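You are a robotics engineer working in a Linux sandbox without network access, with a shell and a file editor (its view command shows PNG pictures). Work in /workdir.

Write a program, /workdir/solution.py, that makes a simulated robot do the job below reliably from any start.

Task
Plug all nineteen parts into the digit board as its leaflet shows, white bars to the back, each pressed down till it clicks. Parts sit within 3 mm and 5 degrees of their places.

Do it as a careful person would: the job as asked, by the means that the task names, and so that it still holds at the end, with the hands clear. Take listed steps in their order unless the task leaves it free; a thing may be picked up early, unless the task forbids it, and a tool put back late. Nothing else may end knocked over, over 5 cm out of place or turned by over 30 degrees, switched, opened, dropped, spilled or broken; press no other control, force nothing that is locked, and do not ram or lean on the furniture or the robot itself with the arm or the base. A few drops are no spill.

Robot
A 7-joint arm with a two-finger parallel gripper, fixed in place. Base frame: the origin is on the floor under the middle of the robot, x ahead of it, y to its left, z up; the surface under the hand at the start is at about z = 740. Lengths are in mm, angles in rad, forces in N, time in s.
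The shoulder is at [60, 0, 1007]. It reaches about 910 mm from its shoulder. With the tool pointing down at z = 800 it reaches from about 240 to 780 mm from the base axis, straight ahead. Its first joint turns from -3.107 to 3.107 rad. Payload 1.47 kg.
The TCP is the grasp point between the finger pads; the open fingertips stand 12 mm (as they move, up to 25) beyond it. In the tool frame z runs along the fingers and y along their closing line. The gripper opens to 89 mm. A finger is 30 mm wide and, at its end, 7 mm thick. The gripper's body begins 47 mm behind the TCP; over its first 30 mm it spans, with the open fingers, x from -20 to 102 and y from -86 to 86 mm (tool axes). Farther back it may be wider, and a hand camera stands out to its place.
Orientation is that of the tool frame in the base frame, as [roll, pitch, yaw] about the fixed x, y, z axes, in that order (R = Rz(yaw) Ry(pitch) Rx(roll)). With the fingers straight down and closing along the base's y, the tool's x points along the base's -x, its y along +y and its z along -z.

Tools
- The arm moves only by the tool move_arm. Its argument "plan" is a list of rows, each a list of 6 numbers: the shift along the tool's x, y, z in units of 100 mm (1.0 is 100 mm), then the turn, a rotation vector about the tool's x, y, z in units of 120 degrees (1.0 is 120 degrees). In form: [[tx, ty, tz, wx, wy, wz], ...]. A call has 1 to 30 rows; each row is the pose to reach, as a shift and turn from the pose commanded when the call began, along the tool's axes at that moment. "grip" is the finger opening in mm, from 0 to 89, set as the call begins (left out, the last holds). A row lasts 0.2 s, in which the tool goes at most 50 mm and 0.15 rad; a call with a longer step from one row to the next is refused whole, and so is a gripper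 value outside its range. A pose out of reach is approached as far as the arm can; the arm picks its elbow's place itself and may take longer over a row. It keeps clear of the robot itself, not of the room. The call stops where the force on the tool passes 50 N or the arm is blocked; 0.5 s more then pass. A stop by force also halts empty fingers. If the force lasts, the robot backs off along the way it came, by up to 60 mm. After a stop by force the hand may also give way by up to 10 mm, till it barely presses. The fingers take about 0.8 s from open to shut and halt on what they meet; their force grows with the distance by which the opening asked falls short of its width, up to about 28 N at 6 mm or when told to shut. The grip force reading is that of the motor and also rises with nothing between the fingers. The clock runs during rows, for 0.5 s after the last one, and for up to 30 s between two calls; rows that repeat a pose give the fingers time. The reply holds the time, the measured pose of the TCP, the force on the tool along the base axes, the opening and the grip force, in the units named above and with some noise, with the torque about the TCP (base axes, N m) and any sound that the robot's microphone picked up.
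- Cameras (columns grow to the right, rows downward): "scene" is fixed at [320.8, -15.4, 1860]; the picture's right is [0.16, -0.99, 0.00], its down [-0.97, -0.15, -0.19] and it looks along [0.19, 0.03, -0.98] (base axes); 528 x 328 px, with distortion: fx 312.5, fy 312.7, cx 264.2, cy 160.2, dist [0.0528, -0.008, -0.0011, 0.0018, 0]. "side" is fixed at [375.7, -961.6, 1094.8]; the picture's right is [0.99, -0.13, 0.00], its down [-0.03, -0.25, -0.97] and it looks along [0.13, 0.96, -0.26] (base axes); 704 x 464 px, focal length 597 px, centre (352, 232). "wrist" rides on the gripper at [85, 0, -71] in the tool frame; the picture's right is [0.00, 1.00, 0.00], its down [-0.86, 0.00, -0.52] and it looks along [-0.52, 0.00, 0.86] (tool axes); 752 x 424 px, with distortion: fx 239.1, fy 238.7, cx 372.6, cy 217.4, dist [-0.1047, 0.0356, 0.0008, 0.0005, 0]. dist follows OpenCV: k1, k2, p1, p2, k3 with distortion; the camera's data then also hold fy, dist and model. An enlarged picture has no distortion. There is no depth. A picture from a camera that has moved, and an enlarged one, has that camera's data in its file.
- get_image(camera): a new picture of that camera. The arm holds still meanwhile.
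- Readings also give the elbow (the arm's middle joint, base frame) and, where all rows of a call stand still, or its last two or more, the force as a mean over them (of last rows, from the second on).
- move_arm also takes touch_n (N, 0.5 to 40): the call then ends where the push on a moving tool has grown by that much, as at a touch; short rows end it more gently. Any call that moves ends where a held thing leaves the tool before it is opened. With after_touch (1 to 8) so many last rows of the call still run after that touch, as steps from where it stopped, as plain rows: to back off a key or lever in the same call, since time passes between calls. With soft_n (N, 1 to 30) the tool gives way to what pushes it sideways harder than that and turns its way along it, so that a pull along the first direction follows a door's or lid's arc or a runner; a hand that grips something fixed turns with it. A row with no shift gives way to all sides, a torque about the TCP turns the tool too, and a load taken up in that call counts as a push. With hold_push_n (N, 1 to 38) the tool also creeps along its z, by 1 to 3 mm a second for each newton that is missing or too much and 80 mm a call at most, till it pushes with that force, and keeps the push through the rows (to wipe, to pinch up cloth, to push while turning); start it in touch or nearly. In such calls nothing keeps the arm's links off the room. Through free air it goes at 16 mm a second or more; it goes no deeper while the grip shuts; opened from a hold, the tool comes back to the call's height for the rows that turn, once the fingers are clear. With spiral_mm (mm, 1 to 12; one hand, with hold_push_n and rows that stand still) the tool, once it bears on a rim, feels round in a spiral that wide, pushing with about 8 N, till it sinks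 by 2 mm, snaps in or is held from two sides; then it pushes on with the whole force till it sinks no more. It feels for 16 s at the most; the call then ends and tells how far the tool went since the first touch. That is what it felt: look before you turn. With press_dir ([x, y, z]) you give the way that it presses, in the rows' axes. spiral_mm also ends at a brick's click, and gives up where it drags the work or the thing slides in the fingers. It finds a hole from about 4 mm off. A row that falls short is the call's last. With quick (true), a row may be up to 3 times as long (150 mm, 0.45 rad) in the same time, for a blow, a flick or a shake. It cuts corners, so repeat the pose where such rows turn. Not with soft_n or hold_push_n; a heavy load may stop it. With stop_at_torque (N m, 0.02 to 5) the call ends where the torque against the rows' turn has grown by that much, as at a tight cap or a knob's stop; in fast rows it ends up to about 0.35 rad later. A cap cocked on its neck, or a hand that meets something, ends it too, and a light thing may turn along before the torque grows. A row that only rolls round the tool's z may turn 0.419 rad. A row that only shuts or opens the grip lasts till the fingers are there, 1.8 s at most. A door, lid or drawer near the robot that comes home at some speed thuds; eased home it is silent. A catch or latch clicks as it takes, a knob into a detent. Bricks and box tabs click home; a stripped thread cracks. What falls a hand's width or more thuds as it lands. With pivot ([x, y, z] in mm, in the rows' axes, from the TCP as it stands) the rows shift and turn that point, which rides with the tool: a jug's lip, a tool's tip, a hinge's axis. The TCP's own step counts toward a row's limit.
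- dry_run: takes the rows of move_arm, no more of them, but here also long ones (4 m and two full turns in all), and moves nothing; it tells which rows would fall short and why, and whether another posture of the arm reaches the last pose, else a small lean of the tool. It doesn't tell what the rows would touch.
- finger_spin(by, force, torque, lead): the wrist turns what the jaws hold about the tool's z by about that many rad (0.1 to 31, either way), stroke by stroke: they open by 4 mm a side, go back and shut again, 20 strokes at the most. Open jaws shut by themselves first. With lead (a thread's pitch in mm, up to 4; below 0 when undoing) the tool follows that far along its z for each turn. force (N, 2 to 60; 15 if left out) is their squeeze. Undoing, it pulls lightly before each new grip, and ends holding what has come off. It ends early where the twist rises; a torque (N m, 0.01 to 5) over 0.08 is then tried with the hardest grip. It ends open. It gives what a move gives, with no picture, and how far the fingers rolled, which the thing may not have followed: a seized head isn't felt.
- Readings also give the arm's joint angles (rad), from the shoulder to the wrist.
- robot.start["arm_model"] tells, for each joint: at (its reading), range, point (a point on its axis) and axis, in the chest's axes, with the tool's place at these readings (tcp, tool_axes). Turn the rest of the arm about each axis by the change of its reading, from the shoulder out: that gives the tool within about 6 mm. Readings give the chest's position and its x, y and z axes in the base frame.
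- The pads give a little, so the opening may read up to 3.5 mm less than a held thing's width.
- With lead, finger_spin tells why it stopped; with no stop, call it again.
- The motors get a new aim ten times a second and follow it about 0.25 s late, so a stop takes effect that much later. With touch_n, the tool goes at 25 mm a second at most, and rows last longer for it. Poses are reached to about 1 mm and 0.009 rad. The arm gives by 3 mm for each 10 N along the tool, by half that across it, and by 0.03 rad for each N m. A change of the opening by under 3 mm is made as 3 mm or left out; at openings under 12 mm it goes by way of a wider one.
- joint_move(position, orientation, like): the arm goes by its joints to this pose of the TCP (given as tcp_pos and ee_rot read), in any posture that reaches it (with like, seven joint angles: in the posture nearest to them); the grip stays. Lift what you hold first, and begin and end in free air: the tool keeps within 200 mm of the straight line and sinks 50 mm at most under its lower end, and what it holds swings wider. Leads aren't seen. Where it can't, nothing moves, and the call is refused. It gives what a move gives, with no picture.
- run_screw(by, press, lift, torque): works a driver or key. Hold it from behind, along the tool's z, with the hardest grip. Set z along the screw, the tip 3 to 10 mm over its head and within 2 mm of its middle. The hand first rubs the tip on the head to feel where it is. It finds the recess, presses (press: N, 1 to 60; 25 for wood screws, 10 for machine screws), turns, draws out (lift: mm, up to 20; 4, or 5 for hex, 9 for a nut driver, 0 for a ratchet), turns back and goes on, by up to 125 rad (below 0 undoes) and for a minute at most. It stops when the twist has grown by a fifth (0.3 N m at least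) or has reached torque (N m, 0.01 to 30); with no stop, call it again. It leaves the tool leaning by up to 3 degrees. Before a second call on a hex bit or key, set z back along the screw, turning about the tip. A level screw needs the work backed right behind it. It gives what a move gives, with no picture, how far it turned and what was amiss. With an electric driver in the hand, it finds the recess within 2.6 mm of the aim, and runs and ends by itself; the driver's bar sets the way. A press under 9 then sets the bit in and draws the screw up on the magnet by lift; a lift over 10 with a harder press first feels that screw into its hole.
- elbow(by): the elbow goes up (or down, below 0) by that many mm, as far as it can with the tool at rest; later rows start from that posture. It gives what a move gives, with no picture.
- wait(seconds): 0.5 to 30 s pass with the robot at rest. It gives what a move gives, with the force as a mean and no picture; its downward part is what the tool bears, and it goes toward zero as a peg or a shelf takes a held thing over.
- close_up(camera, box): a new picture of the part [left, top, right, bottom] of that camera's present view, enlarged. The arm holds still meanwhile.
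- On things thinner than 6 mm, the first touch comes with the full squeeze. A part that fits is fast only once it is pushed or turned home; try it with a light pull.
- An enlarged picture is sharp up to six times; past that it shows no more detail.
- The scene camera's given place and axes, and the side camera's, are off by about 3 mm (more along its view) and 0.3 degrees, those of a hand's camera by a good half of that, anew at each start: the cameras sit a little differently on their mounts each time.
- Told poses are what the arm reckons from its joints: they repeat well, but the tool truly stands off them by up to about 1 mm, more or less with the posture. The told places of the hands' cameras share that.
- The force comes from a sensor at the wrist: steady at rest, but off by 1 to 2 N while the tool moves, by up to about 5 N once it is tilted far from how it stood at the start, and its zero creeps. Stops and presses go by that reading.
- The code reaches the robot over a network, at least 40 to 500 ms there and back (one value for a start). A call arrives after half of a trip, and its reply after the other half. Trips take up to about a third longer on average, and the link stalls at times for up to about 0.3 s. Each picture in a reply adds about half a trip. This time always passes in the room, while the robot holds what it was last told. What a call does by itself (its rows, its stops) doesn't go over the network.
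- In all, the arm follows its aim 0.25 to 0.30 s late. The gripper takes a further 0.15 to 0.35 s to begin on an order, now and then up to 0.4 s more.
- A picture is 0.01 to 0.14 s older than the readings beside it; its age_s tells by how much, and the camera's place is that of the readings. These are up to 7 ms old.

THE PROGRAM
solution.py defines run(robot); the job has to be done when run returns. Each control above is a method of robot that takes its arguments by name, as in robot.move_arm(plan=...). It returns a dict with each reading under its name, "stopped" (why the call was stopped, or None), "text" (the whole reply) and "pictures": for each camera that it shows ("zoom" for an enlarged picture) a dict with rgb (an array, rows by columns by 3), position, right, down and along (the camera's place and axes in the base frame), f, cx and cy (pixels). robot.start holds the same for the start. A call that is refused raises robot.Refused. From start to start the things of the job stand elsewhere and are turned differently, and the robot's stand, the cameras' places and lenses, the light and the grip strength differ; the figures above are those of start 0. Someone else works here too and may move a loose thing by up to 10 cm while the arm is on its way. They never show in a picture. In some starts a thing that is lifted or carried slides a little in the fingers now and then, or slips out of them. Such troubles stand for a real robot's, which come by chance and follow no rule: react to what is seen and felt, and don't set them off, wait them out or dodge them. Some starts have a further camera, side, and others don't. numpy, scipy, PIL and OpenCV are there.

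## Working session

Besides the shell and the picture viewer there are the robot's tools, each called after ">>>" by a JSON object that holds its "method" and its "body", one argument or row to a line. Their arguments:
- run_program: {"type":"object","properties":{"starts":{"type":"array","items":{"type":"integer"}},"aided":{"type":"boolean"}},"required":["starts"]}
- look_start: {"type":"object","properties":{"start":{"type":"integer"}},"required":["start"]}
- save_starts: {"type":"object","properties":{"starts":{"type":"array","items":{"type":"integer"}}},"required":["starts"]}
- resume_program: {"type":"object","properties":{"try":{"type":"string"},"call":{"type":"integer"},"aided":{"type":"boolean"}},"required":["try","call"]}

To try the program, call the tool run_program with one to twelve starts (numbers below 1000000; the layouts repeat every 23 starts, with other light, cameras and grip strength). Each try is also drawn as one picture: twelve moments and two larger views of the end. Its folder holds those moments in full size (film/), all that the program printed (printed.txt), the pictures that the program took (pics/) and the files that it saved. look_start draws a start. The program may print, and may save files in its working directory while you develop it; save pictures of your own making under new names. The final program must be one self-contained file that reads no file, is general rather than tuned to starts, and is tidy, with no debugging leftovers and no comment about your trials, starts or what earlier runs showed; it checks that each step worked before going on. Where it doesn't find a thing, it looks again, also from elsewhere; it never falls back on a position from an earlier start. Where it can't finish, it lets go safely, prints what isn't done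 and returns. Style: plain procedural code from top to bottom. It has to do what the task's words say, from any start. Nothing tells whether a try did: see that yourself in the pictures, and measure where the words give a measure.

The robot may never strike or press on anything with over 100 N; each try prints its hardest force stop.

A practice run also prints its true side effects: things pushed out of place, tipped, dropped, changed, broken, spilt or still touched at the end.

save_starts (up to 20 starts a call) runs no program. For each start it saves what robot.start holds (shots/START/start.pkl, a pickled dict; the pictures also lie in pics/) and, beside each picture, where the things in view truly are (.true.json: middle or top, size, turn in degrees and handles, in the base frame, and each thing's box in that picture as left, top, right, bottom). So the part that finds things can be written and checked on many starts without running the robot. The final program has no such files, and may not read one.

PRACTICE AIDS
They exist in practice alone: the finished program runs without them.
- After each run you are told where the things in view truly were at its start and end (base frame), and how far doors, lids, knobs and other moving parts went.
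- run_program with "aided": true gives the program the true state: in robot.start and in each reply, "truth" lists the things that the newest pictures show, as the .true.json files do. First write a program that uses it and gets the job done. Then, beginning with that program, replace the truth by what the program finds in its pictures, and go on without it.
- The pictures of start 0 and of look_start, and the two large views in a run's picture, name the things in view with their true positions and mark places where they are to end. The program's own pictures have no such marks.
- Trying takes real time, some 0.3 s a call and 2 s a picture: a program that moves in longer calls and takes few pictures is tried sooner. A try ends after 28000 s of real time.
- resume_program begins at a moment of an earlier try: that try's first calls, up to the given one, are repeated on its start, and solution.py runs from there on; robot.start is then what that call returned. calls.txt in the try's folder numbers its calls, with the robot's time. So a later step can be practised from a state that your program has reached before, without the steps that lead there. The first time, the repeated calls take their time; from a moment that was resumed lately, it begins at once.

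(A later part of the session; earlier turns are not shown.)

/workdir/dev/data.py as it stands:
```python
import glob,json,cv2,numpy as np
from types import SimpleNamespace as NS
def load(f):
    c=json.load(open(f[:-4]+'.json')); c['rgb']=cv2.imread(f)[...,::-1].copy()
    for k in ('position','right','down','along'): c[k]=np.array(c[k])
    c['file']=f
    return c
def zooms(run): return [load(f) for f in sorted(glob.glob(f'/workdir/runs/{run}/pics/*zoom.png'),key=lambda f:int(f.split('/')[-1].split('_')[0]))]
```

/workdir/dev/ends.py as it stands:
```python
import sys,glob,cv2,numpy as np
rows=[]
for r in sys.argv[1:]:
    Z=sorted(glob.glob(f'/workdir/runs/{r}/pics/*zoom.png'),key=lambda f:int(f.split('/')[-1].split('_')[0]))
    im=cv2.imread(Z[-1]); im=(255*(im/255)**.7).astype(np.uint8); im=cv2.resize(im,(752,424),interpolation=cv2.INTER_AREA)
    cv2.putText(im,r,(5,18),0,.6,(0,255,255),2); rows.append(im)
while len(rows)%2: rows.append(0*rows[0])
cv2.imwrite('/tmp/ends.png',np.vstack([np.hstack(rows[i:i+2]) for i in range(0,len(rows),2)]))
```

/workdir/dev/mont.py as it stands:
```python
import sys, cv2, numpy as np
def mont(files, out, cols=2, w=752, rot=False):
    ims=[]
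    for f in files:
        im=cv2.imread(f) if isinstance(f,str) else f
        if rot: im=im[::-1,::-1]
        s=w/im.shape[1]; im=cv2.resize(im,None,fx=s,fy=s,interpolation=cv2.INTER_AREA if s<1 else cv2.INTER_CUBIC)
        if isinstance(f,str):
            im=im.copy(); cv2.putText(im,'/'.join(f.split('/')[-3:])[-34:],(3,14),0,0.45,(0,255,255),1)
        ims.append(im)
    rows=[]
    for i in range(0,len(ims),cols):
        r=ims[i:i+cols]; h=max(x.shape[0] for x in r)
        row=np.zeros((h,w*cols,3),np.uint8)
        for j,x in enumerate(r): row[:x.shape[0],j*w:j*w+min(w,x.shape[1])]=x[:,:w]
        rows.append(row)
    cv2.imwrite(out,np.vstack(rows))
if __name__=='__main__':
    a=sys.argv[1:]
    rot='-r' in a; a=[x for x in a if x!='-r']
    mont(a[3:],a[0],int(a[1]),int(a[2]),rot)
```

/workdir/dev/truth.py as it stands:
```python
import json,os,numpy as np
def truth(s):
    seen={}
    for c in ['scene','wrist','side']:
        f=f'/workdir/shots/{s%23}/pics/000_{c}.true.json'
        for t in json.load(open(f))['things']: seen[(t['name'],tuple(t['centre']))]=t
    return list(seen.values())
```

```bash
cd /workdir && ls -d runs/033_* && for d in runs/033_*; do echo "== $d: $(ls $d | tr '\n' ' ')"; tail -n 2 $d/calls.txt 2>/dev/null; done; df -h /workdir | tail -1; du -sh runs; python3 dev/ends.py 033_start92 033_start78 033_start81 033_start84
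```

```text
runs/033_start74
runs/033_start76
runs/033_start78
runs/033_start79
runs/033_start81
runs/033_start82
runs/033_start84
runs/033_start86
runs/033_start87
runs/033_start89
runs/033_start90
runs/033_start92
== runs/033_start74: pics printed.txt solution.py 
== runs/033_start76: pics printed.txt solution.py 
== runs/033_start78: calls.txt film film.png pics printed.txt solution.py 
810 2093.0 s joint_move
811 2093.9 s close_up
== runs/033_start79: pics printed.txt solution.py 
== runs/033_start81: calls.txt film film.png pics printed.txt solution.py 
722 1893.7 s joint_move
723 1894.7 s close_up
== runs/033_start82: pics printed.txt solution.py 
== runs/033_start84: calls.txt film film.png pics printed.txt solution.py 
959 2390.0 s joint_move
960 2390.8 s close_up
== runs/033_start86: pics printed.txt solution.py 
== runs/033_start87: pics printed.txt solution.py 
== runs/033_start89: pics printed.txt solution.py 
== runs/033_start90: pics printed.txt solution.py 
== runs/033_start92: calls.txt film film.png pics printed.txt solution.py 
820 2184.8 s joint_move
821 2185.9 s close_up
/dev/vda        252G  6.7G   75G   9% /
5.1G	runs
```

View /tmp/ends.png

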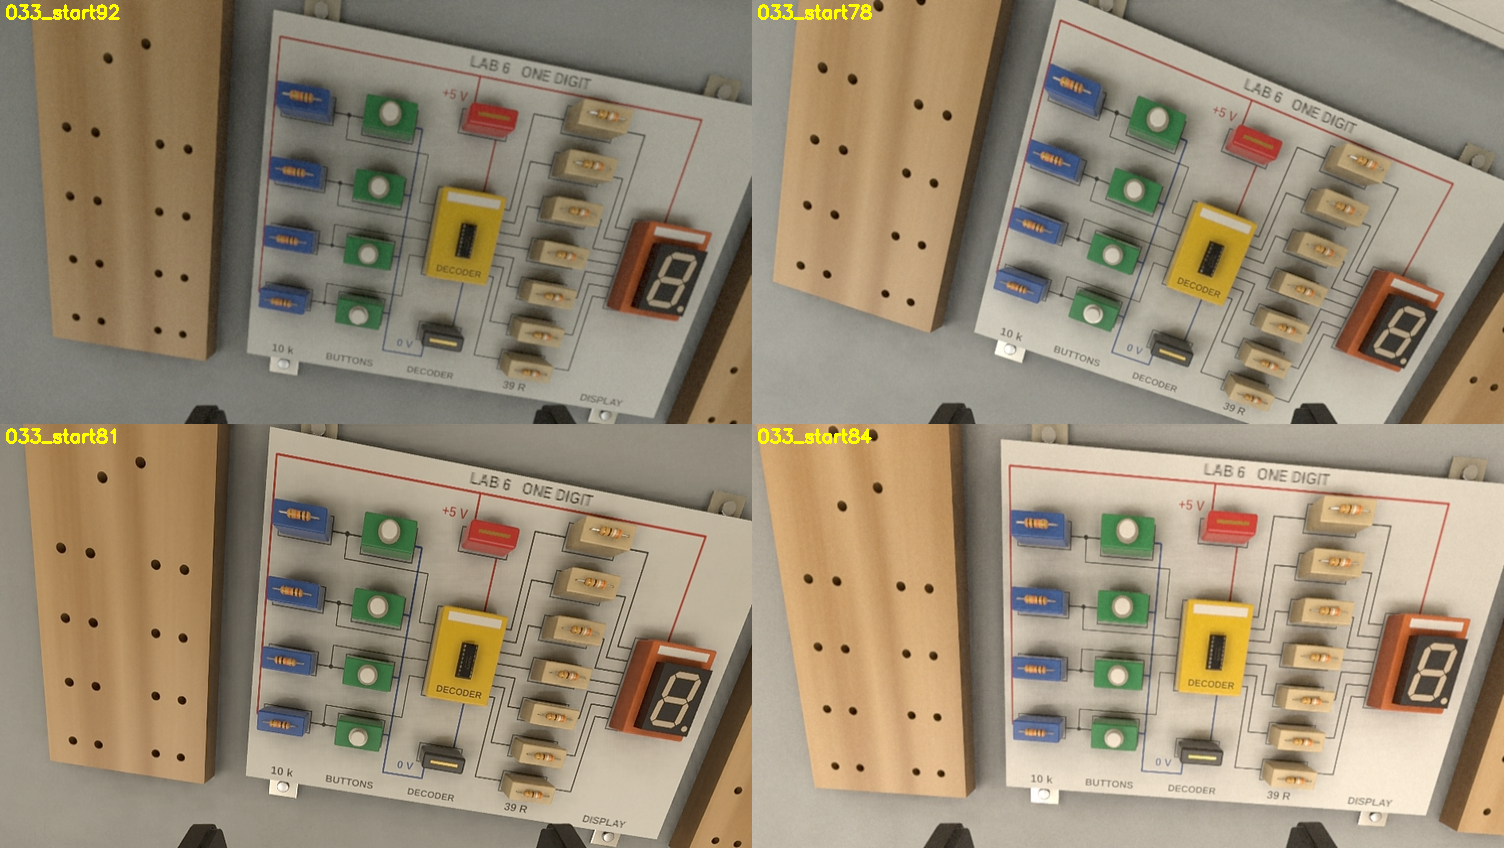

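```bash
cd /workdir && for s in 74 76 79 82 86 87 89 90 92 78 81 84; do d=runs/033_start$s; echo "== $s: $(ls $d/pics | wc -l) files; first $(stat -c %y $d/solution.py | cut -c12-19); last pic $(ls $d/pics | sort -n | tail -1) $(stat -c %y $d/pics/$(ls -t $d/pics | head -1) | cut -c12-19)"; cat $d/printed.txt | tail -12 | cut -c1-220; done; free -m; nproc; cat /sys/fs/cgroup/memory.max /sys/fs/cgroup/memory.events 2>/dev/null
```

```text
== 74: 46 files; first 01:44:30; last pic 058_zoom.png 00:00:00
== 76: 46 files; first 01:44:54; last pic 053_zoom.png 00:00:00
== 79: 44 files; first 01:45:14; last pic 050_zoom.png 00:00:00
== 82: 46 files; first 01:44:51; last pic 053_zoom.png 00:00:00
== 86: 46 files; first 01:44:51; last pic 053_zoom.png 00:00:00
== 87: 46 files; first 01:44:50; last pic 055_zoom.png 00:00:00
== 89: 46 files; first 01:44:30; last pic 053_zoom.png 00:00:00
== 90: 46 files; first 01:44:30; last pic 053_zoom.png 00:00:00
== 92: 332 files; first 01:44:30; last pic 895_zoom.png 00:00:00
Trying again with the display part: the part isn't where it was.
Trying again with the display part: the part slipped.
== 78: 348 files; first 01:45:15; last pic 885_zoom.png 00:00:00
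Trying again with the blue part: the part isn't where it was.
Trying again with the red part: the part slipped.
== 81: 276 files; first 01:45:13; last pic 789_zoom.png 00:00:00
Trying again with the decoder part: the part isn't where it was.
== 84: 416 files; first 01:45:18; last pic 1027_zoom.png 00:00:00
Trying again with the decoder part: something is in the way on the board.
Trying again with the beige part: the part isn't where it was.
Trying again with the beige part: the part slipped.
Trying again with the green part: the part slipped.
               total        used        free      shared  buff/cache   available
Mem:            3984         381        3494          13         347        3602
Swap:              0           0           0
2
```

```bash
cd /workdir && cat src/20_pictures.py src/55_survey.py
```

```text
# ---------------------------------------------------------------- pictures

def make_view(picture, hand=()):
    """A picture with the places of its camera and the tool, and the fingers that stand in it."""
    told = pose(squared_up([picture[key] for key in ("right", "down", "along")]), picture["position"])
    return SimpleNamespace(rgb=np.asarray(picture["rgb"], np.float32), told=told, frame=corrected(told), tool=arm.pose,
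                           focal=picture["f"], centre=np.array([picture["cx"], picture["cy"]]),
                           maps={}, hand=list(hand), screens=[], grazing=0.0, rim=0.0)


def corrected(told):
    """A told pose of the hand's camera, put right by the calibration."""
    return shifted(told, -arm.camera_offset) @ arm.camera_error


def project(view, points):
    local = (points - view.frame[:3, 3]) @ view.frame[:3, :3]
    return local[..., :2] * (view.focal / np.maximum(local[..., 2:], 1)) + view.centre


def rays_through(view, pixels):
    flat = (np.asarray(pixels, float) - view.centre) / view.focal
    return np.concatenate([flat, np.ones_like(flat[..., :1])], -1) @ view.frame[:3, :3].T


def on_level(view, pixels, height):
    """Where the rays through these pixels meet a level plane."""
    rays = rays_through(view, pixels)
    return view.frame[:3, 3] + rays * ((height - view.frame[2, 3]) / rays[..., 2:])


def pixel_grid(view, stride):
    return np.stack(np.meshgrid(*(np.arange(0, size, stride) for size in view.rgb.shape[1::-1])), -1)


def in_picture(view, pixels, margin=1):
    (rows, columns), u, v = view.rgb.shape[:2], pixels[..., 0], pixels[..., 1]
    return (u >= margin) & (v >= margin) & (u < columns - margin) & (v < rows - margin)


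def sample(image, pixels):
    """The image's values at any array of places, interpolated."""
    count = pixels.size // 2
    grid = np.zeros((count // 256 + 1, 256, 2), np.float32)
    grid.reshape(-1, 2)[:count] = np.clip(pixels.reshape(-1, 2), -9, 9999)
    values = cv2.remap(image, grid, None, cv2.INTER_LINEAR, borderMode=cv2.BORDER_REPLICATE)
    return values.reshape((-1,) + image.shape[2:])[:count].reshape(pixels.shape[:-1] + image.shape[2:])


def showing(views, point, margin=14.0):
    """The views that have a point and so many mm round it in the picture, the nearest first."""
    ranges = [length(view.frame[:3, 3] - point) for view in views]
    return [views[k] for k in np.argsort(ranges)
            if in_picture(views[k], project(views[k], point), margin * views[k].focal / ranges[k])]


def facing(views, point, solids, claimed=(), size=55.0, most=4, margin=14.0):
    """The nearest views that show a point, each with the solids that may hide its surroundings and their depth.

    What the claimed boxes explain in a picture counts as hidden too.
    """
    chosen = showing(views, point, margin)[:most]
    for view in chosen:
        eye, grid = view.frame[:3, 3], pixel_grid(view, 2)
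        line = np.linspace(point, eye, 16)[:-2]
        view.screens = boxes_near(line, [*solids, *claimed, *view.hand], size)
        near = length(grid - project(view, point)) < size * view.focal / length(eye - point)
        view.depth = np.full(near.shape, 1e4, np.float32)
        rays = rays_through(view, grid[near])
        free = first_hit(eye, rays, boxes_near(point, claimed, 2 * size)) == 1e4
        view.depth[near] = first_hit(eye, rays, view.screens) * free
    return chosen


def log_colour(view):
    """The logarithm of each channel, relative to the board's white."""
    if "log" not in view.maps:
        view.maps["log"] = np.log(cv2.GaussianBlur(view.rgb, (0, 0), 0.9) / bench.white + 0.03).astype(np.float32)
    return view.maps["log"]


def table_light(view):
    """How bright the table is in this picture, or would be; paper is about twice as bright."""
    grid = pixel_grid(view, 12)
    paper = first_hit(view.frame[:3, 3], rays_through(view, grid), fixed_boxes()[1:2] + bench.leaflets) < 1e4
    return np.percentile(sample(log_colour(view), grid)[..., 1] - 0.55 * paper, 60)


def pixels_for(view, size):
    """About how many pixels so many mm on the table take up."""
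    return int(size * view.focal / max(view.frame[2, 3] - bench.table, 150)) | 1


def near_brass(view, size):
    """How much the most brass-like pixel within a circle of so many mm looks like brass."""
    if size not in view.maps:
        disc = cv2.getStructuringElement(cv2.MORPH_ELLIPSE, (pixels_for(view, size),) * 2)
        view.maps[size] = cv2.dilate(colour_map(view, "brass"), disc)
    return view.maps[size]


def darkness(view, light):
    """How much darker each pixel is than its surroundings, beyond the shade at the foot of the board and the racks."""
    eye, rays = view.frame[:3, 3], rays_through(view, pixel_grid(view, 2))
    walls = fixed_boxes()[1:2] + [part_boxes("rack", rack)[0] for rack in bench.racks]
    met = eye + rays * first_hit(eye, rays, fixed_boxes()[:1] + walls)[..., None]
    shade = sum(0.7 * np.exp(-np.maximum(distance_to(met, [wall], 40), 0) / 10) for wall in walls)
    shade *= met[..., 2] < bench.table + 19
    lit = np.minimum(light + cv2.resize(shade.astype(np.float32), light.shape[::-1]), 0.1)
    around = np.maximum(ndimage.grey_closing(cv2.blur(lit, (5, 5)), pixels_for(view, 55)), -0.45)
    return around - lit + 0.4 * near_brass(view, 13) + near_brass(view, 3)


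def colour_map(view, name):
    """From 0 to 1, how much each pixel looks like the named material."""
    if name not in view.maps:
        r, g, b = cv2.split(log_colour(view))
        red, warm, light = r - g, g - b, np.maximum(np.maximum(r, g), b) - table_light(view)
        rust, tint = red - warm / 2, np.hypot(red, warm)
        margins = {
            "display": lambda: [(rust - 0.27) / 0.1, (warm - 0.25 * red) / 0.1],
            "decoder": lambda: [(warm - 0.55) / 0.15, (-0.1 - rust) / 0.06],
            "beige": lambda: [(warm - 0.15) / 0.06, (0.028 - rust) / 0.04, (rust + 0.12) / 0.06, (light + 1.3) / 0.3],
            "green": lambda: [(-0.22 - red) / 0.15, (warm - 0.08) / 0.1],
            "blue": lambda: [(-0.22 - warm) / 0.12, (0.6 * red - warm) / 0.1],
            "red": lambda: [(red - 0.45) / 0.2, (0.25 * red - warm) / 0.1],
            "black": lambda: [(darkness(view, light) - 0.36) / 0.25,
                              (np.clip(-light - 0.45, 0.3, 0.55) + near_brass(view, 3) - tint) / 0.1],
            "brass": lambda: [(g - ndimage.grey_opening(g, pixels_for(view, 6)) - 0.35) / 0.15,
                              (warm - 0.28) / 0.1, (0.1 - rust) / 0.1],
            "rack": lambda: [(warm - 0.2) / 0.06, (rust - 0.025) / 0.04, (0.27 - rust) / 0.1],
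            "bar": lambda: [(0.25 - tint) / 0.1, (light + 0.7) / 0.2],
            "paper": lambda: [(light - 0.2) / 0.2, (0.2 - tint) / 0.1],
            "thing": lambda: [np.maximum(tint - 0.25,
                                         np.minimum(light - 0.25, g - ndimage.grey_opening(g, 55) - 0.3)) / 0.1],
        }[name]()
        view.maps[name] = np.clip(0.5 + np.min(margins, 0), 0, 1).astype(np.float32)
    return view.maps[name]


def vote(views, points, names, solids, claimed=()):
    """For each material, the mean over the views in which a point is in sight, and how many those are."""
    sums, counts = np.zeros((len(names),) + points.shape[:-1]), np.zeros(points.shape[:-1])
    for view in views:
        eye, pixels, rays = view.frame[:3, 3], project(view, points), rays_through(view, pixel_grid(view, 3))
        depth = first_hit(eye, rays, solids + view.hand) * (first_hit(eye, rays, claimed) == 1e4)
        seen = in_picture(view, pixels, 2)
        columns, rows = np.round(pixels[seen] / 3).astype(int).T
        seen[seen] = (points[seen] - eye) @ view.frame[:3, 2] < depth[rows, columns]
        counts += seen
        for total, name in zip(sums, names):
            shown = colour_map(view, name) * (1 + near_brass(view, 13) if name == "black" else 1)
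            total[seen] += sample(shown, pixels[seen])
    return sums / np.maximum(counts, 1), counts


# ---------------------------------------------------------------- the things on the table

def find_racks(views):
    """The two wooden racks, which lie loose on either side of the board."""
    racks = []
    for side in (-1, 1):
        steps = [(x, side * y, -BOARD_HEIGHT, 0, 0, yaw) for x, y, yaw in
                 product(range(-90, 101, 24), range(230, 370, 20), np.radians(range(-24, 25, 8)))]
        poses = nudged(bench.board, steps)
        near = facing(views, poses[:, :3, 3].mean(0), fixed_boxes()[1:2], size=200, most=4)
        if near:
            frame = best_covers("rack", poses, near, np.array([6, 6, 0, 0, 0, 0.03]), keep=4)[0]
            frame = refine("rack", frame, near, (9, 9, 0.01, 1e-4, 1e-4, 0.1), (10, 8, 5, 3, 2, 1.5))
            racks += [frame] * int(agreement("rack", frame, near)[0] > 0.4)
    return racks


def find_leaflets(views):
    """The leaflets behind the board, found by the bright edge on which each stands; they lean back."""
    xs, ys = np.arange(150.0, 270, 2), np.arange(-560.0, 700, 4)
    points = carry(bench.board, np.stack(np.meshgrid(xs, ys, -BOARD_HEIGHT, indexing="ij"), -1)[:, :, 0])
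    steps = np.full((len(views),) + points.shape[:2], np.nan)
    for step, view in zip(steps, views):
        pixels = project(view, points)
        light = np.where(in_picture(view, pixels), sample(log_colour(view), pixels).min(-1), np.nan)
        paper = ndimage.maximum_filter1d(sample(colour_map(view, "paper"), pixels), 3, 0)
        step[2:-2] = (light[4:] - light[:-4]) * paper[4:]
    rise = np.nansum(steps, 0) / np.maximum(np.isfinite(steps).sum(0), 1)
    rise = ndimage.maximum_filter1d(rise, 3, 0)
    runs, count = ndimage.label(ndimage.binary_closing(ndimage.median_filter(rise, (1, 15)) > 0.2, np.ones((1, 17))))
    leaflets = []
    for label in range(1, count + 1):
        rows, columns = np.nonzero(runs == label)
        spot = carry(bench.board, (xs[rows].mean() + 10, ys[columns].mean(), -BOARD_HEIGHT))
        if np.ptp(ys[columns]) > 150 and distance_to(spot, leaflets) > 5:
            slope, foot = np.polyfit(ys[columns], xs[rows], 1)
            frame = bench.board @ pose(turn("z", -np.degrees(slope)) @ turn("y", 22), (foot - 1, 0, -BOARD_HEIGHT))
            leaflets.append(box(frame, (0, ys[columns].min() - 6, -20), (120, ys[columns].max() + 6, 320)))
    return leaflets


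def find_clutter(views, low, high):
    """Boxes round whatever else lies on the table."""
    axes = np.arange(low[0], high[0], 3.0), np.arange(low[1], high[1], 3.0), bench.table + 7
    points = np.stack(np.meshgrid(*axes, indexing="ij"), -1)[:, :, 0]
    known = fixed_boxes()[1:] + [solid for part in bench.parts for solid in part_boxes(part.kind, part.frame)]
    shares, _ = vote(views, points, ["thing"], known)
    unexplained = (shares[0] > 0.7) & (distance_to(points, known) > 4)
    blobs, count = ndimage.label(ndimage.binary_opening(unexplained, np.ones((3, 3))))
    boxes = []
    for label in range(1, count + 1):
        middle, size, yaw = cv2.minAreaRect(points[blobs == label][:, :2].astype(np.float32))
        half = np.array(size) / 2 + 3
        if half.max() < 160:
            boxes.append(box(pose(turn("z", yaw), (*middle, bench.table)), (*-half, -20), (*half, 18)))
    return boxes


def survey(board_views=()):
    """Looks over the whole bench and lists what is there; with earlier views of the bare board, it calibrates anew."""
    set_grip(89)
    views, jitter = [], dice.uniform(-30, 30, 2)
    for x, ys in zip((-260, -110, 40, 180), [(-270, 0, 270), (380, 125, -125, -380)] * 2):
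        for y in ys:
            point = carry(bench.board, (x + jitter[0], y + jitter[1], -BOARD_HEIGHT))
            views += look(point, 340, 215, from_above, (0, -25, 25))
        if not bench.leaflets and x > 0:
            bench.leaflets = find_leaflets(views)
    if board_views:
        calibrate(board_views + views, bench.board)
    read_survey(views)


def read_survey(views):
    low, high = bench.board[:2, 3] - (400, 520), bench.board[:2, 3] + (340, 520)
    bench.leaflets, bench.racks = find_leaflets(views), []
    bench.racks = find_racks(views)
    guesses = [part for part in bench.parts if part.quality > LIKELY]
    bench.parts = find_parts(views, low, high, kinds_left(), guesses, [])
    bench.clutter, bench.stale = find_clutter(views, low, high), False


def inspect(part):
    """Measures a part and its neighbours from close by, from two to four sides; gives it anew, or None if it's gone."""
    set_grip(89)
    point, distance = part.middle, 230 if is_large(part.kind) else 200
    solids = boxes_near(point, fixed_boxes()[1:] + loose_boxes(part), 150)
    samples = point + np.array(list(product((-9, 0, 9), (-9, 0, 9), (-2, 5))))
    views, failures = [], part.failures

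    def costs(sights):
        blocked = np.array([hidden(samples, point + distance * sight, solids).mean() for sight in sights])
        if not views:
            return 3 * blocked + from_above(sights)
        apart = length(sights[:, None] - [unit(view.frame[:3, 3] - point) for view in views]).min(1)
        return 3 * blocked + 5 * np.maximum(0.55 - apart, 0) + dice.uniform(0, 0.2, len(sights))

    for _ in range(4):
        views += look(point, distance, 160 if is_large(part.kind) else 130, costs)
        if len(views) > 1:
            part = read_close_ups(part, point, views)
            if part is None or part.quality > SURE:
                break
    if len(views) < 2:
        failures.append(np.eye(4))
        raise Setback("the part can't be seen from two sides")
    if part:
        part.failures = failures
    return part


def read_close_ups(part, point, views):
    """Renews the list of parts round the point that the views aim at; gives the best one of a part's kind."""
    shown = [old for old in bench.parts
             if old is part or (length(old.middle - point) < 55 and len(showing(views, old.middle)) > 1)]
    others = [old for old in bench.parts if not any(old is one for one in shown)]
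    kinds = [part.kind] + [kind for kind in kinds_left() if kind not in (part.kind, "black")]
    guesses = [part] + [old for old in shown if old is not part and old.quality > LIKELY]
    known = [old for old in others if old.quality > LIKELY]
    found = find_parts(views, point[:2] - 60, point[:2] + 60, kinds, guesses, known)
    for new, old in product(found, shown):
        if length(new.middle - old.middle) < 15:
            new.failures = old.failures
    bench.parts = found + [old for old in others if all(length(old.middle - new.middle) > 15 for new in found)]
    bench.clutter = [solid for solid in bench.clutter if all(distance_to(new.middle, [solid]) > 4 for new in found)]
    return max((new for new in found if new.kind == part.kind and length(new.middle - point) < 40), default=None,
               key=lambda new: new.quality - length(new.middle - point) / 100)


def kinds_left():
    plugged = [kind for kind, _ in bench.plugged]
    wanted = [place[0] for place in PLACES]
    return [kind for kind in dict.fromkeys(wanted) if wanted.count(kind) > plugged.count(kind)]
```

```bash
cd /workdir && cat dev/lib.py; cat dev/build.sh; ls runs/033_start74/pics; python3 -c "
from PIL import Image
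import glob
for f in sorted(glob.glob('runs/033_start74/pics/*zoom.png')): print(f[-12:], Image.open(f).size, end='; ')"; cat runs/033_start74/pics/058_zoom.json
```

```text
import glob,os,sys,time
sys.path.insert(0,'/workdir/dev')
for _f in sorted(glob.glob('/workdir/src/*.py')): exec(compile(open(_f).read(),_f,'exec'))
from data import load, zooms
from mont import mont
from truth import truth
np.set_printoptions(suppress=True,precision=2,linewidth=160); arm.camera_offset=np.zeros(3); arm.pose=np.eye(4)
def draw(view,kind,frame,im=None,col=(0,255,0)):
    if im is None: im=(255*(view.rgb[...,::-1]/255)**.7).astype(np.uint8).copy()
    pts,ac,outer=outline(kind,frame,view)
    for p,o in zip(project(view,carry(frame,pts)),outer): cv2.circle(im,tuple((p*16).round().astype(int)),14,col if o else (255,0,255),-1,cv2.LINE_AA,4)
    for x,y in KINDS[kind][1]:
        a,b=project(view,carry(frame,[[x,y,0],[x,y,-PIN_LENGTH]])); cv2.line(im,tuple((a*16).astype(int)),tuple((b*16).astype(int)),(0,0,255),1,cv2.LINE_AA,4)
    _,lo,hi=part_boxes(kind)[1]; q=project(view,carry(frame,[[lo[0],lo[1],hi[2]],[lo[0],hi[1],hi[2]],[hi[0],hi[1],hi[2]],[hi[0],lo[1],hi[2]]]))
    cv2.polylines(im,[(q*16).astype(np.int32)],True,(255,255,0),1,cv2.LINE_AA,4)
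    return im
def crop(im,view,kind,frame,mm=45):
    c=project(view,carry(frame,[0,0,5.])); s=view.focal/np.linalg.norm(frame[:3,3]-view.frame[:3,3]); h=int(mm*s)
    return cv2.getRectSubPix(im,(2*h,2*h),(float(c[0]),float(c[1])))

def drawbox(im,proj,b,col):
    f,lo,hi=b; C=np.array(list(product(*zip(lo,hi)))); q=proj(carry(f,C))
    for i in range(8):
        for k in (1,2,4):
            if not i&k: cv2.line(im,tuple(np.clip(q[i],-9e3,9e3).astype(int)),tuple(np.clip(q[i|k],-9e3,9e3).astype(int)),col,1,cv2.LINE_AA)
def plan_picture(V,sc=1.0):
    c=bench.board[:3,3]; X,Y=np.meshgrid(np.arange(c[0]+360,c[0]-400,-1/sc),np.arange(c[1]+560,c[1]-560,-1/sc),indexing='ij'); P=np.stack([X,Y,0*X+747],-1)
    im=np.zeros(X.shape+(3,),np.float32); best=np.full(X.shape,1e9)
    for v in V:
        px=project(v,P); d=length(P-v.frame[:3,3])+1e6*~in_picture(v,px); m=(d<best)&(d<1e6); im[m]=sample(v.rgb,px)[m]; best[m]=d[m]
    im=(255*(im[...,::-1]/255)**.7).astype(np.uint8).copy()
    pr=lambda p:np.stack([(c[1]+560-p[...,1])*sc,(c[0]+360-p[...,0])*sc],-1)
    for b in fixed_boxes()[1:]: drawbox(im,pr,b,(255,0,0))
    for b in bench.clutter: drawbox(im,pr,b,(0,0,255))
    for p in bench.parts:
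        for b in part_boxes(p.kind,p.frame): drawbox(im,pr,b,(0,255,0))
        cv2.putText(im,f'{p.kind[:3]} {p.quality:.2f}',tuple((pr(p.middle)+(-20,-18)).astype(int)),0,.4,(0,255,255))
    return im
def set_board(V,y):
    arm.camera_error=np.eye(4); bench.board=calibrate(V,pose(position=[589,y,764])); bench.table=bench.board[2,3]-24; bench.white=paper_white(V)
    bench.racks,bench.leaflets,bench.plugged,bench.parts,bench.clutter=[],[],[],[],[]

import pickle
def restore(run,n):
    f=glob.glob(f'/workdir/runs/{run}/d{n:03d}_*.pkl')[0]; d=pickle.load(open(f,'rb'))
    vars(bench).update(d['bench']); arm.camera_error=d['error']; arm.camera_offset=d.get('offset',np.zeros(3)); arm.pose=d['pose']; arm.held=d['held']
    Z=sorted(glob.glob(f'/workdir/runs/{run}/pics/*zoom.png'),key=lambda f:int(f.split('/')[-1].split('_')[0]))
    d['V']=[]
    for v in d.get('views',[]):
        w=make_view(load(Z[v['index']]),v['hand']); w.file=Z[v['index']]; d['V'].append(w)
    return d
def bgr(view): return (255*(view.rgb[...,::-1]/255)**.7).astype(np.uint8).copy()
def label(im,t,y=14): cv2.putText(im,t,(3,y),0,.5,(0,255,255),1); return im
#!/bin/sh
cd /workdir
if [ "$1" = clean ]; then cat src/*.py > solution.py; else cat src/*.py dev/debug.py $1 > solution.py; fi
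python3 -m py_compile solution.py && rm -rf __pycache__
000_scene.json
000_scene.png
000_side.json
000_side.png
000_wrist.json
000_wrist.png
002_zoom.json
002_zoom.png
005_zoom.json
005_zoom.png
007_zoom.json
007_zoom.png
010_zoom.json
010_zoom.png
012_zoom.json
012_zoom.png
015_zoom.json
015_zoom.png
019_zoom.json
019_zoom.png
024_zoom.json
024_zoom.png
026_zoom.json
026_zoom.png
029_zoom.json
029_zoom.png
031_zoom.json
031_zoom.png
034_zoom.json
034_zoom.png
036_zoom.json
036_zoom.png
040_zoom.json
040_zoom.png
043_zoom.json
043_zoom.png
046_zoom.json
046_zoom.png
048_zoom.json
048_zoom.png
052_zoom.json
052_zoom.png
056_zoom.json
056_zoom.png
058_zoom.json
058_zoom.png
002_zoom.png (752, 421); 005_zoom.png (752, 421); 007_zoom.png (752, 421); 010_zoom.png (752, 421); 012_zoom.png (752, 421); 015_zoom.png (752, 421); 019_zoom.png (752, 421); 024_zoom.png (752, 421); 026_zoom.png (752, 421); 029_zoom.png (752, 421); 031_zoom.png (752, 421); 034_zoom.png (752, 421); 036_zoom.png (752, 421); 040_zoom.png (752, 421); 043_zoom.png (752, 421); 046_zoom.png (752, 421); 048_zoom.png (752, 421); 052_zoom.png (752, 421); 056_zoom.png (752, 421); 058_zoom.png (752, 421); {"position": [716.3, -474.9, 1066.8], "right": [-0.6002, -0.7999, -0.0015], "down": [-0.7953, 0.5965, 0.108], "along": [-0.0855, 0.066, -0.9942], "f": 383.8, "cx": 358.3, "cy": 378.4, "age_s": 0.031}
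```

```bash
cd /workdir && cat src/30_fit.py
```

```text
# ---------------------------------------------------------------- the pose of a part

@lru_cache(None)
def face_samples(kind):
    """Points on the body where it shows its own colour, with normals and shares of a typical view's area."""
    (_, low, high), (_, top_low, top_high) = part_boxes(kind)[:2]
    points, normals, areas = box_faces(low, high, max(4.0, (high - low).max() / 12), inset=True)
    bare = ~((points >= top_low - 0.5) & (points <= top_high + 0.5)).all(1)
    if is_large(kind):
        bare &= (normals[:, 2] < 1) | (points[:, 0] < high[0] - 8)
    return points[bare], normals[bare], 4 * areas[bare] / areas.sum()


@lru_cache(None)
def edge_samples(kind):
    """Points inside the body's rounded edges, with the normals of the two faces that meet there; links are rounder."""
    _, low, high = part_boxes(kind)[0]
    rows, bevel = [], BEVEL + 0.27 * (kind in LINKS)
    for along, first, second in product(range(3), (-1, 1), (-1, 1)):
        one, two = first * np.eye(3)[(along + 1) % 3], second * np.eye(3)[(along + 2) % 3]
        corner = np.where(one + two > 0, high - bevel, low + bevel)
        for corner[along] in np.arange(low[along] + 2, high[along] - 1.9, max(1.5, (high - low).max() / 40)):
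            rows.append((*corner, *one, *two))
    return np.hsplit(np.array(rows), 3)


def coverage(kind, poses, views):
    """For each pose, how much of the body is seen in its own colour, and how much in another.

    The black link looks like any shadow, so its brass strip counts extra.
    """
    points, normals, areas = face_samples(kind)
    points = np.vstack([points.T, np.ones(len(points))]).astype(np.float32)
    facets = (normals.T * areas).astype(np.float32)
    right, wrong = np.zeros((2, len(poses)))
    for view in views:
        local = (np.linalg.inv(view.frame) @ poses)[:, :3]
        sight = np.einsum("nij,ni->nj", local[:, :, :3], -unit(local @ np.append(body_middle(kind), 1)))
        weights = np.maximum(sight.astype(np.float32) @ facets, 0)
        lens = np.array([[view.focal, 0, view.centre[0]], [0, view.focal, view.centre[1]], [0, 0, 1]])
        projections = np.swapaxes(lens @ local, 0, 1).astype(np.float32).reshape(-1, 4)
        u, v, depth = (projections @ points).reshape(3, len(poses), -1)
        u, v = u / depth, v / depth
        seen = depth < cv2.remap(view.depth, u / 2, v / 2, cv2.INTER_NEAREST)
        colour = cv2.remap(colour_map(view, kind), u, v, cv2.INTER_LINEAR) * seen
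        right += (weights * colour).sum(1)
        wrong += (weights * (np.float32(0.9) * seen + np.float32(0.1) - colour)).sum(1)
        if kind == "black":
            strip = project(view, carry(poses, [(0, y, KINDS[kind][0][2]) for y in range(-9, 10, 3)]))
            brass = sum(sample(near_brass(view, size), strip).mean(1) for size in (2, 6))
            right += np.clip(sight[:, 2], 0, 0.4) * brass
    return right / len(views), wrong / len(views)


def best_covers(kind, poses, views, spread, keep=20, rounds=8):
    """Improves the most promising poses by ever smaller random steps; the best come first."""
    poses = poses[np.argsort(np.subtract(*coverage(kind, poses, views)))[-keep:]]
    for scale in np.geomspace(1, 0.25, rounds):
        steps = dice.normal(size=(len(poses), 12, 6)) * spread * scale
        steps[:, 0] = 0
        tries = nudged(poses[:, None], steps, body_middle(kind))
        scores = np.subtract(*coverage(kind, tries.reshape(-1, 4, 4), views)).reshape(len(poses), -1)
        poses = tries[np.arange(len(poses)), scores.argmax(1)]
    return poses[np.argsort(-scores.max(1))]


def outline(kind, frame, view):
    """Points on the body's visible edges: place, direction across the edge, and whether on the silhouette."""
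    corners, one, two = edge_samples(kind)
    eye = view.frame[:3, 3]
    sight = unit(carry(np.linalg.inv(frame), eye) - corners)
    a, b = (one * sight).sum(1, keepdims=True), (two * sight).sum(1, keepdims=True)
    outer, inner = a * b <= 0, np.minimum(a, b) > 0.06
    across = unit(np.where(outer, abs(b) * one + abs(a) * two, b * one - a * two))
    points = corners + np.where(outer, (BEVEL - view.rim) * across, BEVEL * unit(one + two))
    grazed = ((a > 0) & (a < view.grazing)) | ((b > 0) & (b < view.grazing))
    placed, (_, low, high) = carry(frame, points), part_boxes(kind)[1]
    seen = ((outer | inner) & ~grazed)[:, 0] & in_picture(view, project(view, placed), 4)
    seen &= ~hidden(placed, eye, view.screens + [box(frame, low + (-1, -1, 0.5), high + (1, 1, 0.5))])
    return points[seen], across[seen], outer[seen, 0]


def profiles(kind, frame, view, reach):
    """Across each outline point, up to reach mm off: the picture's slope, and how well the colours suit an edge."""
    points, across, outer = outline(kind, frame, view)
    pixels = project(view, carry(frame, points))
    per_mm = (project(view, carry(frame, points + 0.1 * across)) - pixels) * 10
    scale = view.focal / length(frame[:3, 3] - view.frame[:3, 3])
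    step = max(0.1, 0.5 / scale)
    wide = int(round(max(0.7, 2 / scale) / step))
    offsets = np.arange(-int(reach / step) - wide - 1, int(reach / step) + wide + 2) * step
    lines = pixels[:, None] + per_mm[:, None] * offsets[:, None]
    colours, inside = np.exp(sample(log_colour(view), lines) / 2), sample(colour_map(view, kind), lines)
    slope = length(colours[:, wide + 1:1 - wide] - colours[:, wide - 1:-1 - wide]) / (step * scale)
    before, after = inside[:, :-2 * wide], inside[:, 2 * wide:]
    suits = np.where(outer[:, None], (before + 0.1) * (1.2 - after), np.minimum(before, after) + 0.1)
    return points, across, outer, offsets[wide:-wide], slope, np.minimum(suits, 1)


def refine(kind, frame, views, slack=(5, 5, 5, 0.3, 0.3, 0.3), reaches=(2.5, 2.0, 1.5, 1.0, 0.8)):
    """Moves the pose till the outline lies on the pictures' edges.

    slack tells how far it may be off: along and about each of its axes, or as a covariance matrix.
    """
    middle, moved = body_middle(kind), np.zeros(6)
    stiffness = np.linalg.inv(slack if np.ndim(slack) == 2 else np.diag(np.square(slack)))
    for reach in reaches:
        normal, pull = stiffness.copy(), -stiffness @ moved
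        for view in views:
            points, across, outer, offsets, slope, suits = profiles(kind, frame, view, reach)
            index = np.arange(len(points))
            best = np.argmax((slope * suits * np.exp(-(offsets / reach) ** 2))[:, 1:-1], 1) + 1
            a, b, c = slope[index, best - 1], slope[index, best], slope[index, best + 1]
            summit = np.clip((a - c) / np.minimum(2 * (a - 2 * b + c), -1e-9), -1, 1)
            found = offsets[best] + (offsets[1] - offsets[0]) * summit
            weights = np.clip(b * suits[index, best] / 0.03, 0, 1) ** 2 * np.where(outer, 1, 0.5)
            weights = weights / (1 + (found / (0.4 * reach)) ** 2) ** 2 / 0.4 ** 2
            jacobian = np.hstack([across, np.cross(points - middle, across)])
            normal += jacobian.T * weights @ jacobian
            pull += jacobian.T @ (weights * found)
        step = np.linalg.solve(normal, pull)
        frame, moved = nudged(frame, step, middle), moved + step
    return frame


def edge_support(kind, frame, views):
    """What share of the outline lies on crisp edges, as opposed to plain surfaces and soft shadows."""
    hits, count = 0.0, 10.0
    for view in views:
        pixel = length(frame[:3, 3] - view.frame[:3, 3]) / view.focal
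        tolerance = max(0.4, pixel)
        _, _, outer, offsets, slope, suits = profiles(kind, frame, view, tolerance + 3 * pixel)
        excess = slope - 1.5 * np.minimum(slope[:, :1], slope[:, -1:])
        peak = (excess * np.sqrt(suits))[:, abs(offsets) <= tolerance].max(1)
        crisp = np.clip(peak / 0.008, 0, 1) * (abs(offsets[(slope * suits).argmax(1)]) < tolerance + pixel)
        weights = np.where(outer, 1, 0.5)
        hits, count = hits + weights @ crisp, count + weights.sum()
    return hits / count


def marks_seen(kind, frame, views):
    """From -1 to 1, how well the pins, and the white bar, resistor or button, show where this pose has them."""
    (size_x, _, size_z), pins, top = KINDS[kind]
    shafts = carry(frame, [(x, y, -z) for x, y in pins for z in (3, 5, 7, 9, 11)])
    if is_large(kind):
        crown = carry(frame, [(size_x / 2 - 5, y, size_z + 0.1) for y in range(-14, 15, 2)])
    else:
        crown = carry(frame, [(0, y, size_z + top[3] + 0.1) for y in range(-4, 5, 2)])
    total, count, offsets = 0.0, 2.0, np.array([-3.6, -1.4, -0.7, 0, 0.7, 1.4, 3.6])
    for view in views:
        eye, screens = view.frame[:3, 3], view.screens + part_boxes(kind, frame)[:1 + is_large(kind)]
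        across = np.cross(unit(shafts - eye), frame[:3, 2])
        lines = project(view, shafts[:, None] + unit(across)[:, None] * offsets[:, None])
        light = sample(log_colour(view), lines).mean(-1)
        left, right = light[:, 1:-1] - light[:, :1], light[:, 1:-1] - light[:, -1:]
        ridge = np.maximum(np.minimum(left, right), 0.6 * np.minimum(-left, -right)).max(1)
        weights = length(across) * (in_picture(view, lines[:, 3]) & ~hidden(shafts, eye, screens))
        total, count = total + weights @ (np.clip(ridge / 0.1, 0, 2) - 1), count + weights.sum()
        pixels = project(view, crown)
        if is_large(kind):
            marked = colour_map(view, "bar")
        else:
            marked = near_brass(view, 2) if kind == "black" else 1 - colour_map(view, kind)
        face_on = (kind != "red") * max(unit(eye - crown[0]) @ frame[:3, 2], 0)
        weights = face_on * (in_picture(view, pixels) & ~hidden(crown, eye, screens))
        total, count = total + weights @ (2 * sample(marked, pixels) - 1), count + weights.sum()
    return total / count


def agreement(kind, frame, views):
    """What share of a part's visible body has its colour at this pose, and how much of it is visible."""
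    right, wrong = np.ravel(coverage(kind, frame[None], views))
    return right / (right + wrong + 0.02), right + wrong


def graded(kind, frame, views, others):
    """A part at this pose, with a grade for how well it suits the pictures and rests on what is there."""
    ground = boxes_near(frame[:3, 3], fixed_boxes(), 70)
    surface = carry(frame, part_skin(kind))
    solid = surface[part_skin(kind)[:, 2] >= 0] if frame[2, 2] > 0.85 else surface
    sunk, afloat = -distance_to(solid, ground).min(), distance_to(surface, ground + others).min()
    quality = agreement(kind, frame, views)[0] + edge_support(kind, frame, views) + 0.4 * marks_seen(kind, frame, views)
    return new_part(kind, frame, quality - 0.08 * max(sunk - 2, afloat - 2, 0))


def laid_flat(kind, frame, views):
    """The nearest pose with a face level, resting on the table or the board if it is about to."""
    axis = np.sign(frame[2, :3]) * (abs(frame[2, :3]) == abs(frame[2, :3]).max())
    frame = nudged(frame, np.r_[0, 0, 0, np.cross(axis, frame[2, :3])], body_middle(kind))
    gap = min(bench.table + np.array([0, BOARD_HEIGHT]) - carry(frame, part_skin(kind))[:, 2].min(), key=abs)
    rests = abs(gap) < 2.5
    slack = np.r_[np.where(rests * axis, 0.01, 2), np.where(axis, 0.05, 1e-4)]
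    return refine(kind, shifted(frame, rests * gap * UP), views, slack, (1.0, 0.8))


def judged(kind, frame, views, others):
    """The part that a rough pose leads to, once refined and turned the way that its marks show."""
    for _ in range(3):
        frame, before = refine(kind, frame, views, reaches=(2.5, 2.5, 2.0, 1.5)), frame
        if length(frame[:3, 3] - before[:3, 3]) + 0.3 * angle_between(frame, before) < 2:
            break
    quarters = np.arange(0, 4, 1 if kind == "green" else 2)
    twists = np.pi * (np.eye(4, 3, -1) if is_large(kind) else np.outer(quarters / 2, (0, 1, 0)))
    flips = [refine(kind, flip, views, (2, 2, 2, 0.04, 0.04, 0.04), (1.5, 1.0, 0.8))
             for flip in nudged(frame, np.hstack([0 * twists, twists]), body_middle(kind))]
    part = max((graded(kind, flip, views, others) for flip in flips), key=lambda part: part.quality)
    if abs(part.frame[2, :3]).max() > np.cos(np.radians(14)):
        flat = graded(kind, laid_flat(kind, part.frame, views), views, others)
        may_lean = distance_to(carry(part.frame, part_skin(kind)), fixed_boxes()[1:] + others).min() < 3
        if flat.quality > part.quality - (0.06 if may_lean else 0.3):
            return flat
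    return part


def rough_poses(kind, seed, views):
    """Poses at which a part near a point covers its colour in the views: a flat one, then any others."""
    sight = unit(sum(unit(view.frame[:3, 3] - seed) for view in views))
    spread = np.repeat([4.0 if is_large(kind) else 2.0, 0.12], 3)

    def scattered(rotations):
        heights = dice.uniform(bench.table + 5, max(seed[2], bench.table + 22) + 8, len(rotations))
        middles = seed + np.outer((heights - seed[2]) / sight[2], sight)
        middles += dice.normal(size=middles.shape) * spread[:3]
        return pose(rotations, middles - rotations @ body_middle(kind))

    resting = np.eye(3) if is_large(kind) else turn("y", 90)
    flat = scattered(turn("z", np.arange(0.0, 360, 1)) @ resting)
    yield best_covers(kind, flat, views, spread * (1, 1, 1, *abs(resting[2])), keep=6)[0]
    anyhow = best_covers(kind, scattered(Rotation.random(1000, random_state=dice).as_matrix()), views, spread, keep=36)
    distinct = []
    for frame in best_covers(kind, anyhow, views, spread / 2, keep=20):
        if all(abs(frame[:3, :3].T @ other[:3, :3]).trace() < 2.93 for other in distinct):
            distinct.append(frame)
            yield frame


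def fit_part(kind, seed, views, others, guess=None):
    """The likeliest part near a point; the search ends early where the answer is clear either way."""
    options = [] if guess is None else [judged(kind, guess, views, others)]
    poses = rough_poses(kind, seed, views)
    for hopeless in (-9, -9, 0.6, 0.9, 1.0, 1.1, 1.1):
        best = max((part.quality for part in options), default=0)
        frame = next(poses, None) if hopeless < best < SURE else None
        if frame is None:
            break
        options.append(judged(kind, frame, views, others))
    return max(options, key=lambda part: part.quality)


def seeds_of(kind, points, share):
    """The middles of the lumps of a part's size in a grid of votes, the clearest first."""
    size, least = (13, 0.12) if is_large(kind) else (4, 0.25)
    level = ndimage.uniform_filter(share, (size, size, 1))
    level -= 0.5 * ndimage.uniform_filter(share, (size + 16, size + 16, 1)) + 0.01 * np.arange(share.shape[2])
    level += dice.uniform(0, 1e-4, level.shape)
    peaks = (level == ndimage.maximum_filter(level, (size + 1, size + 1, 11))) & (level > least)
    return points[peaks][np.argsort(-level[peaks])][:8 + 2 * sum(kind == place[0] for place in PLACES)]


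def find_parts(views, low, high, kinds, guesses, others):
    """The parts of these kinds that the views show between two corners, trying the guesses first.

    The others are known parts, which are not looked for.
    """
    parts, doubtful = [], []

    def claimed():
        known = bench.plugged + [(part.kind, part.frame) for part in others + parts]
        return [solid for kind, frame in known for solid in part_boxes(kind, frame)[:2]]

    def consider(kind, seed, guess=None):
        near = facing(views, seed, fixed_boxes(), claimed()) if distance_to(seed, claimed()) > 3 else []
        if len(near) > 1:
            part = fit_part(kind, seed, near, claimed(), guess)
            if part.quality > POSSIBLE and distance_to(part.middle, claimed()) > 3:
                (parts if part.quality > LIKELY else doubtful).append(part)

    for old in guesses:
        consider(old.kind, old.middle, old.frame)
    heights = bench.table + np.array([7, 14, 22, 31, 42, 54])
    axes = np.arange(low[0], high[0], 4.0), np.arange(low[1], high[1], 4.0), heights
    points = np.stack(np.meshgrid(*axes, indexing="ij"), -1)
    shares, counts = vote(views, points, kinds, fixed_boxes()[1:], claimed())
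    for kind, share in zip(kinds, shares * (counts > 1)):
        for seed in seeds_of(kind, points, share):
            consider(kind, seed)
    for part in sorted(doubtful, key=lambda part: -part.quality):
        if distance_to(part.middle, claimed()) > 5:
            parts.append(part)
    return parts
```

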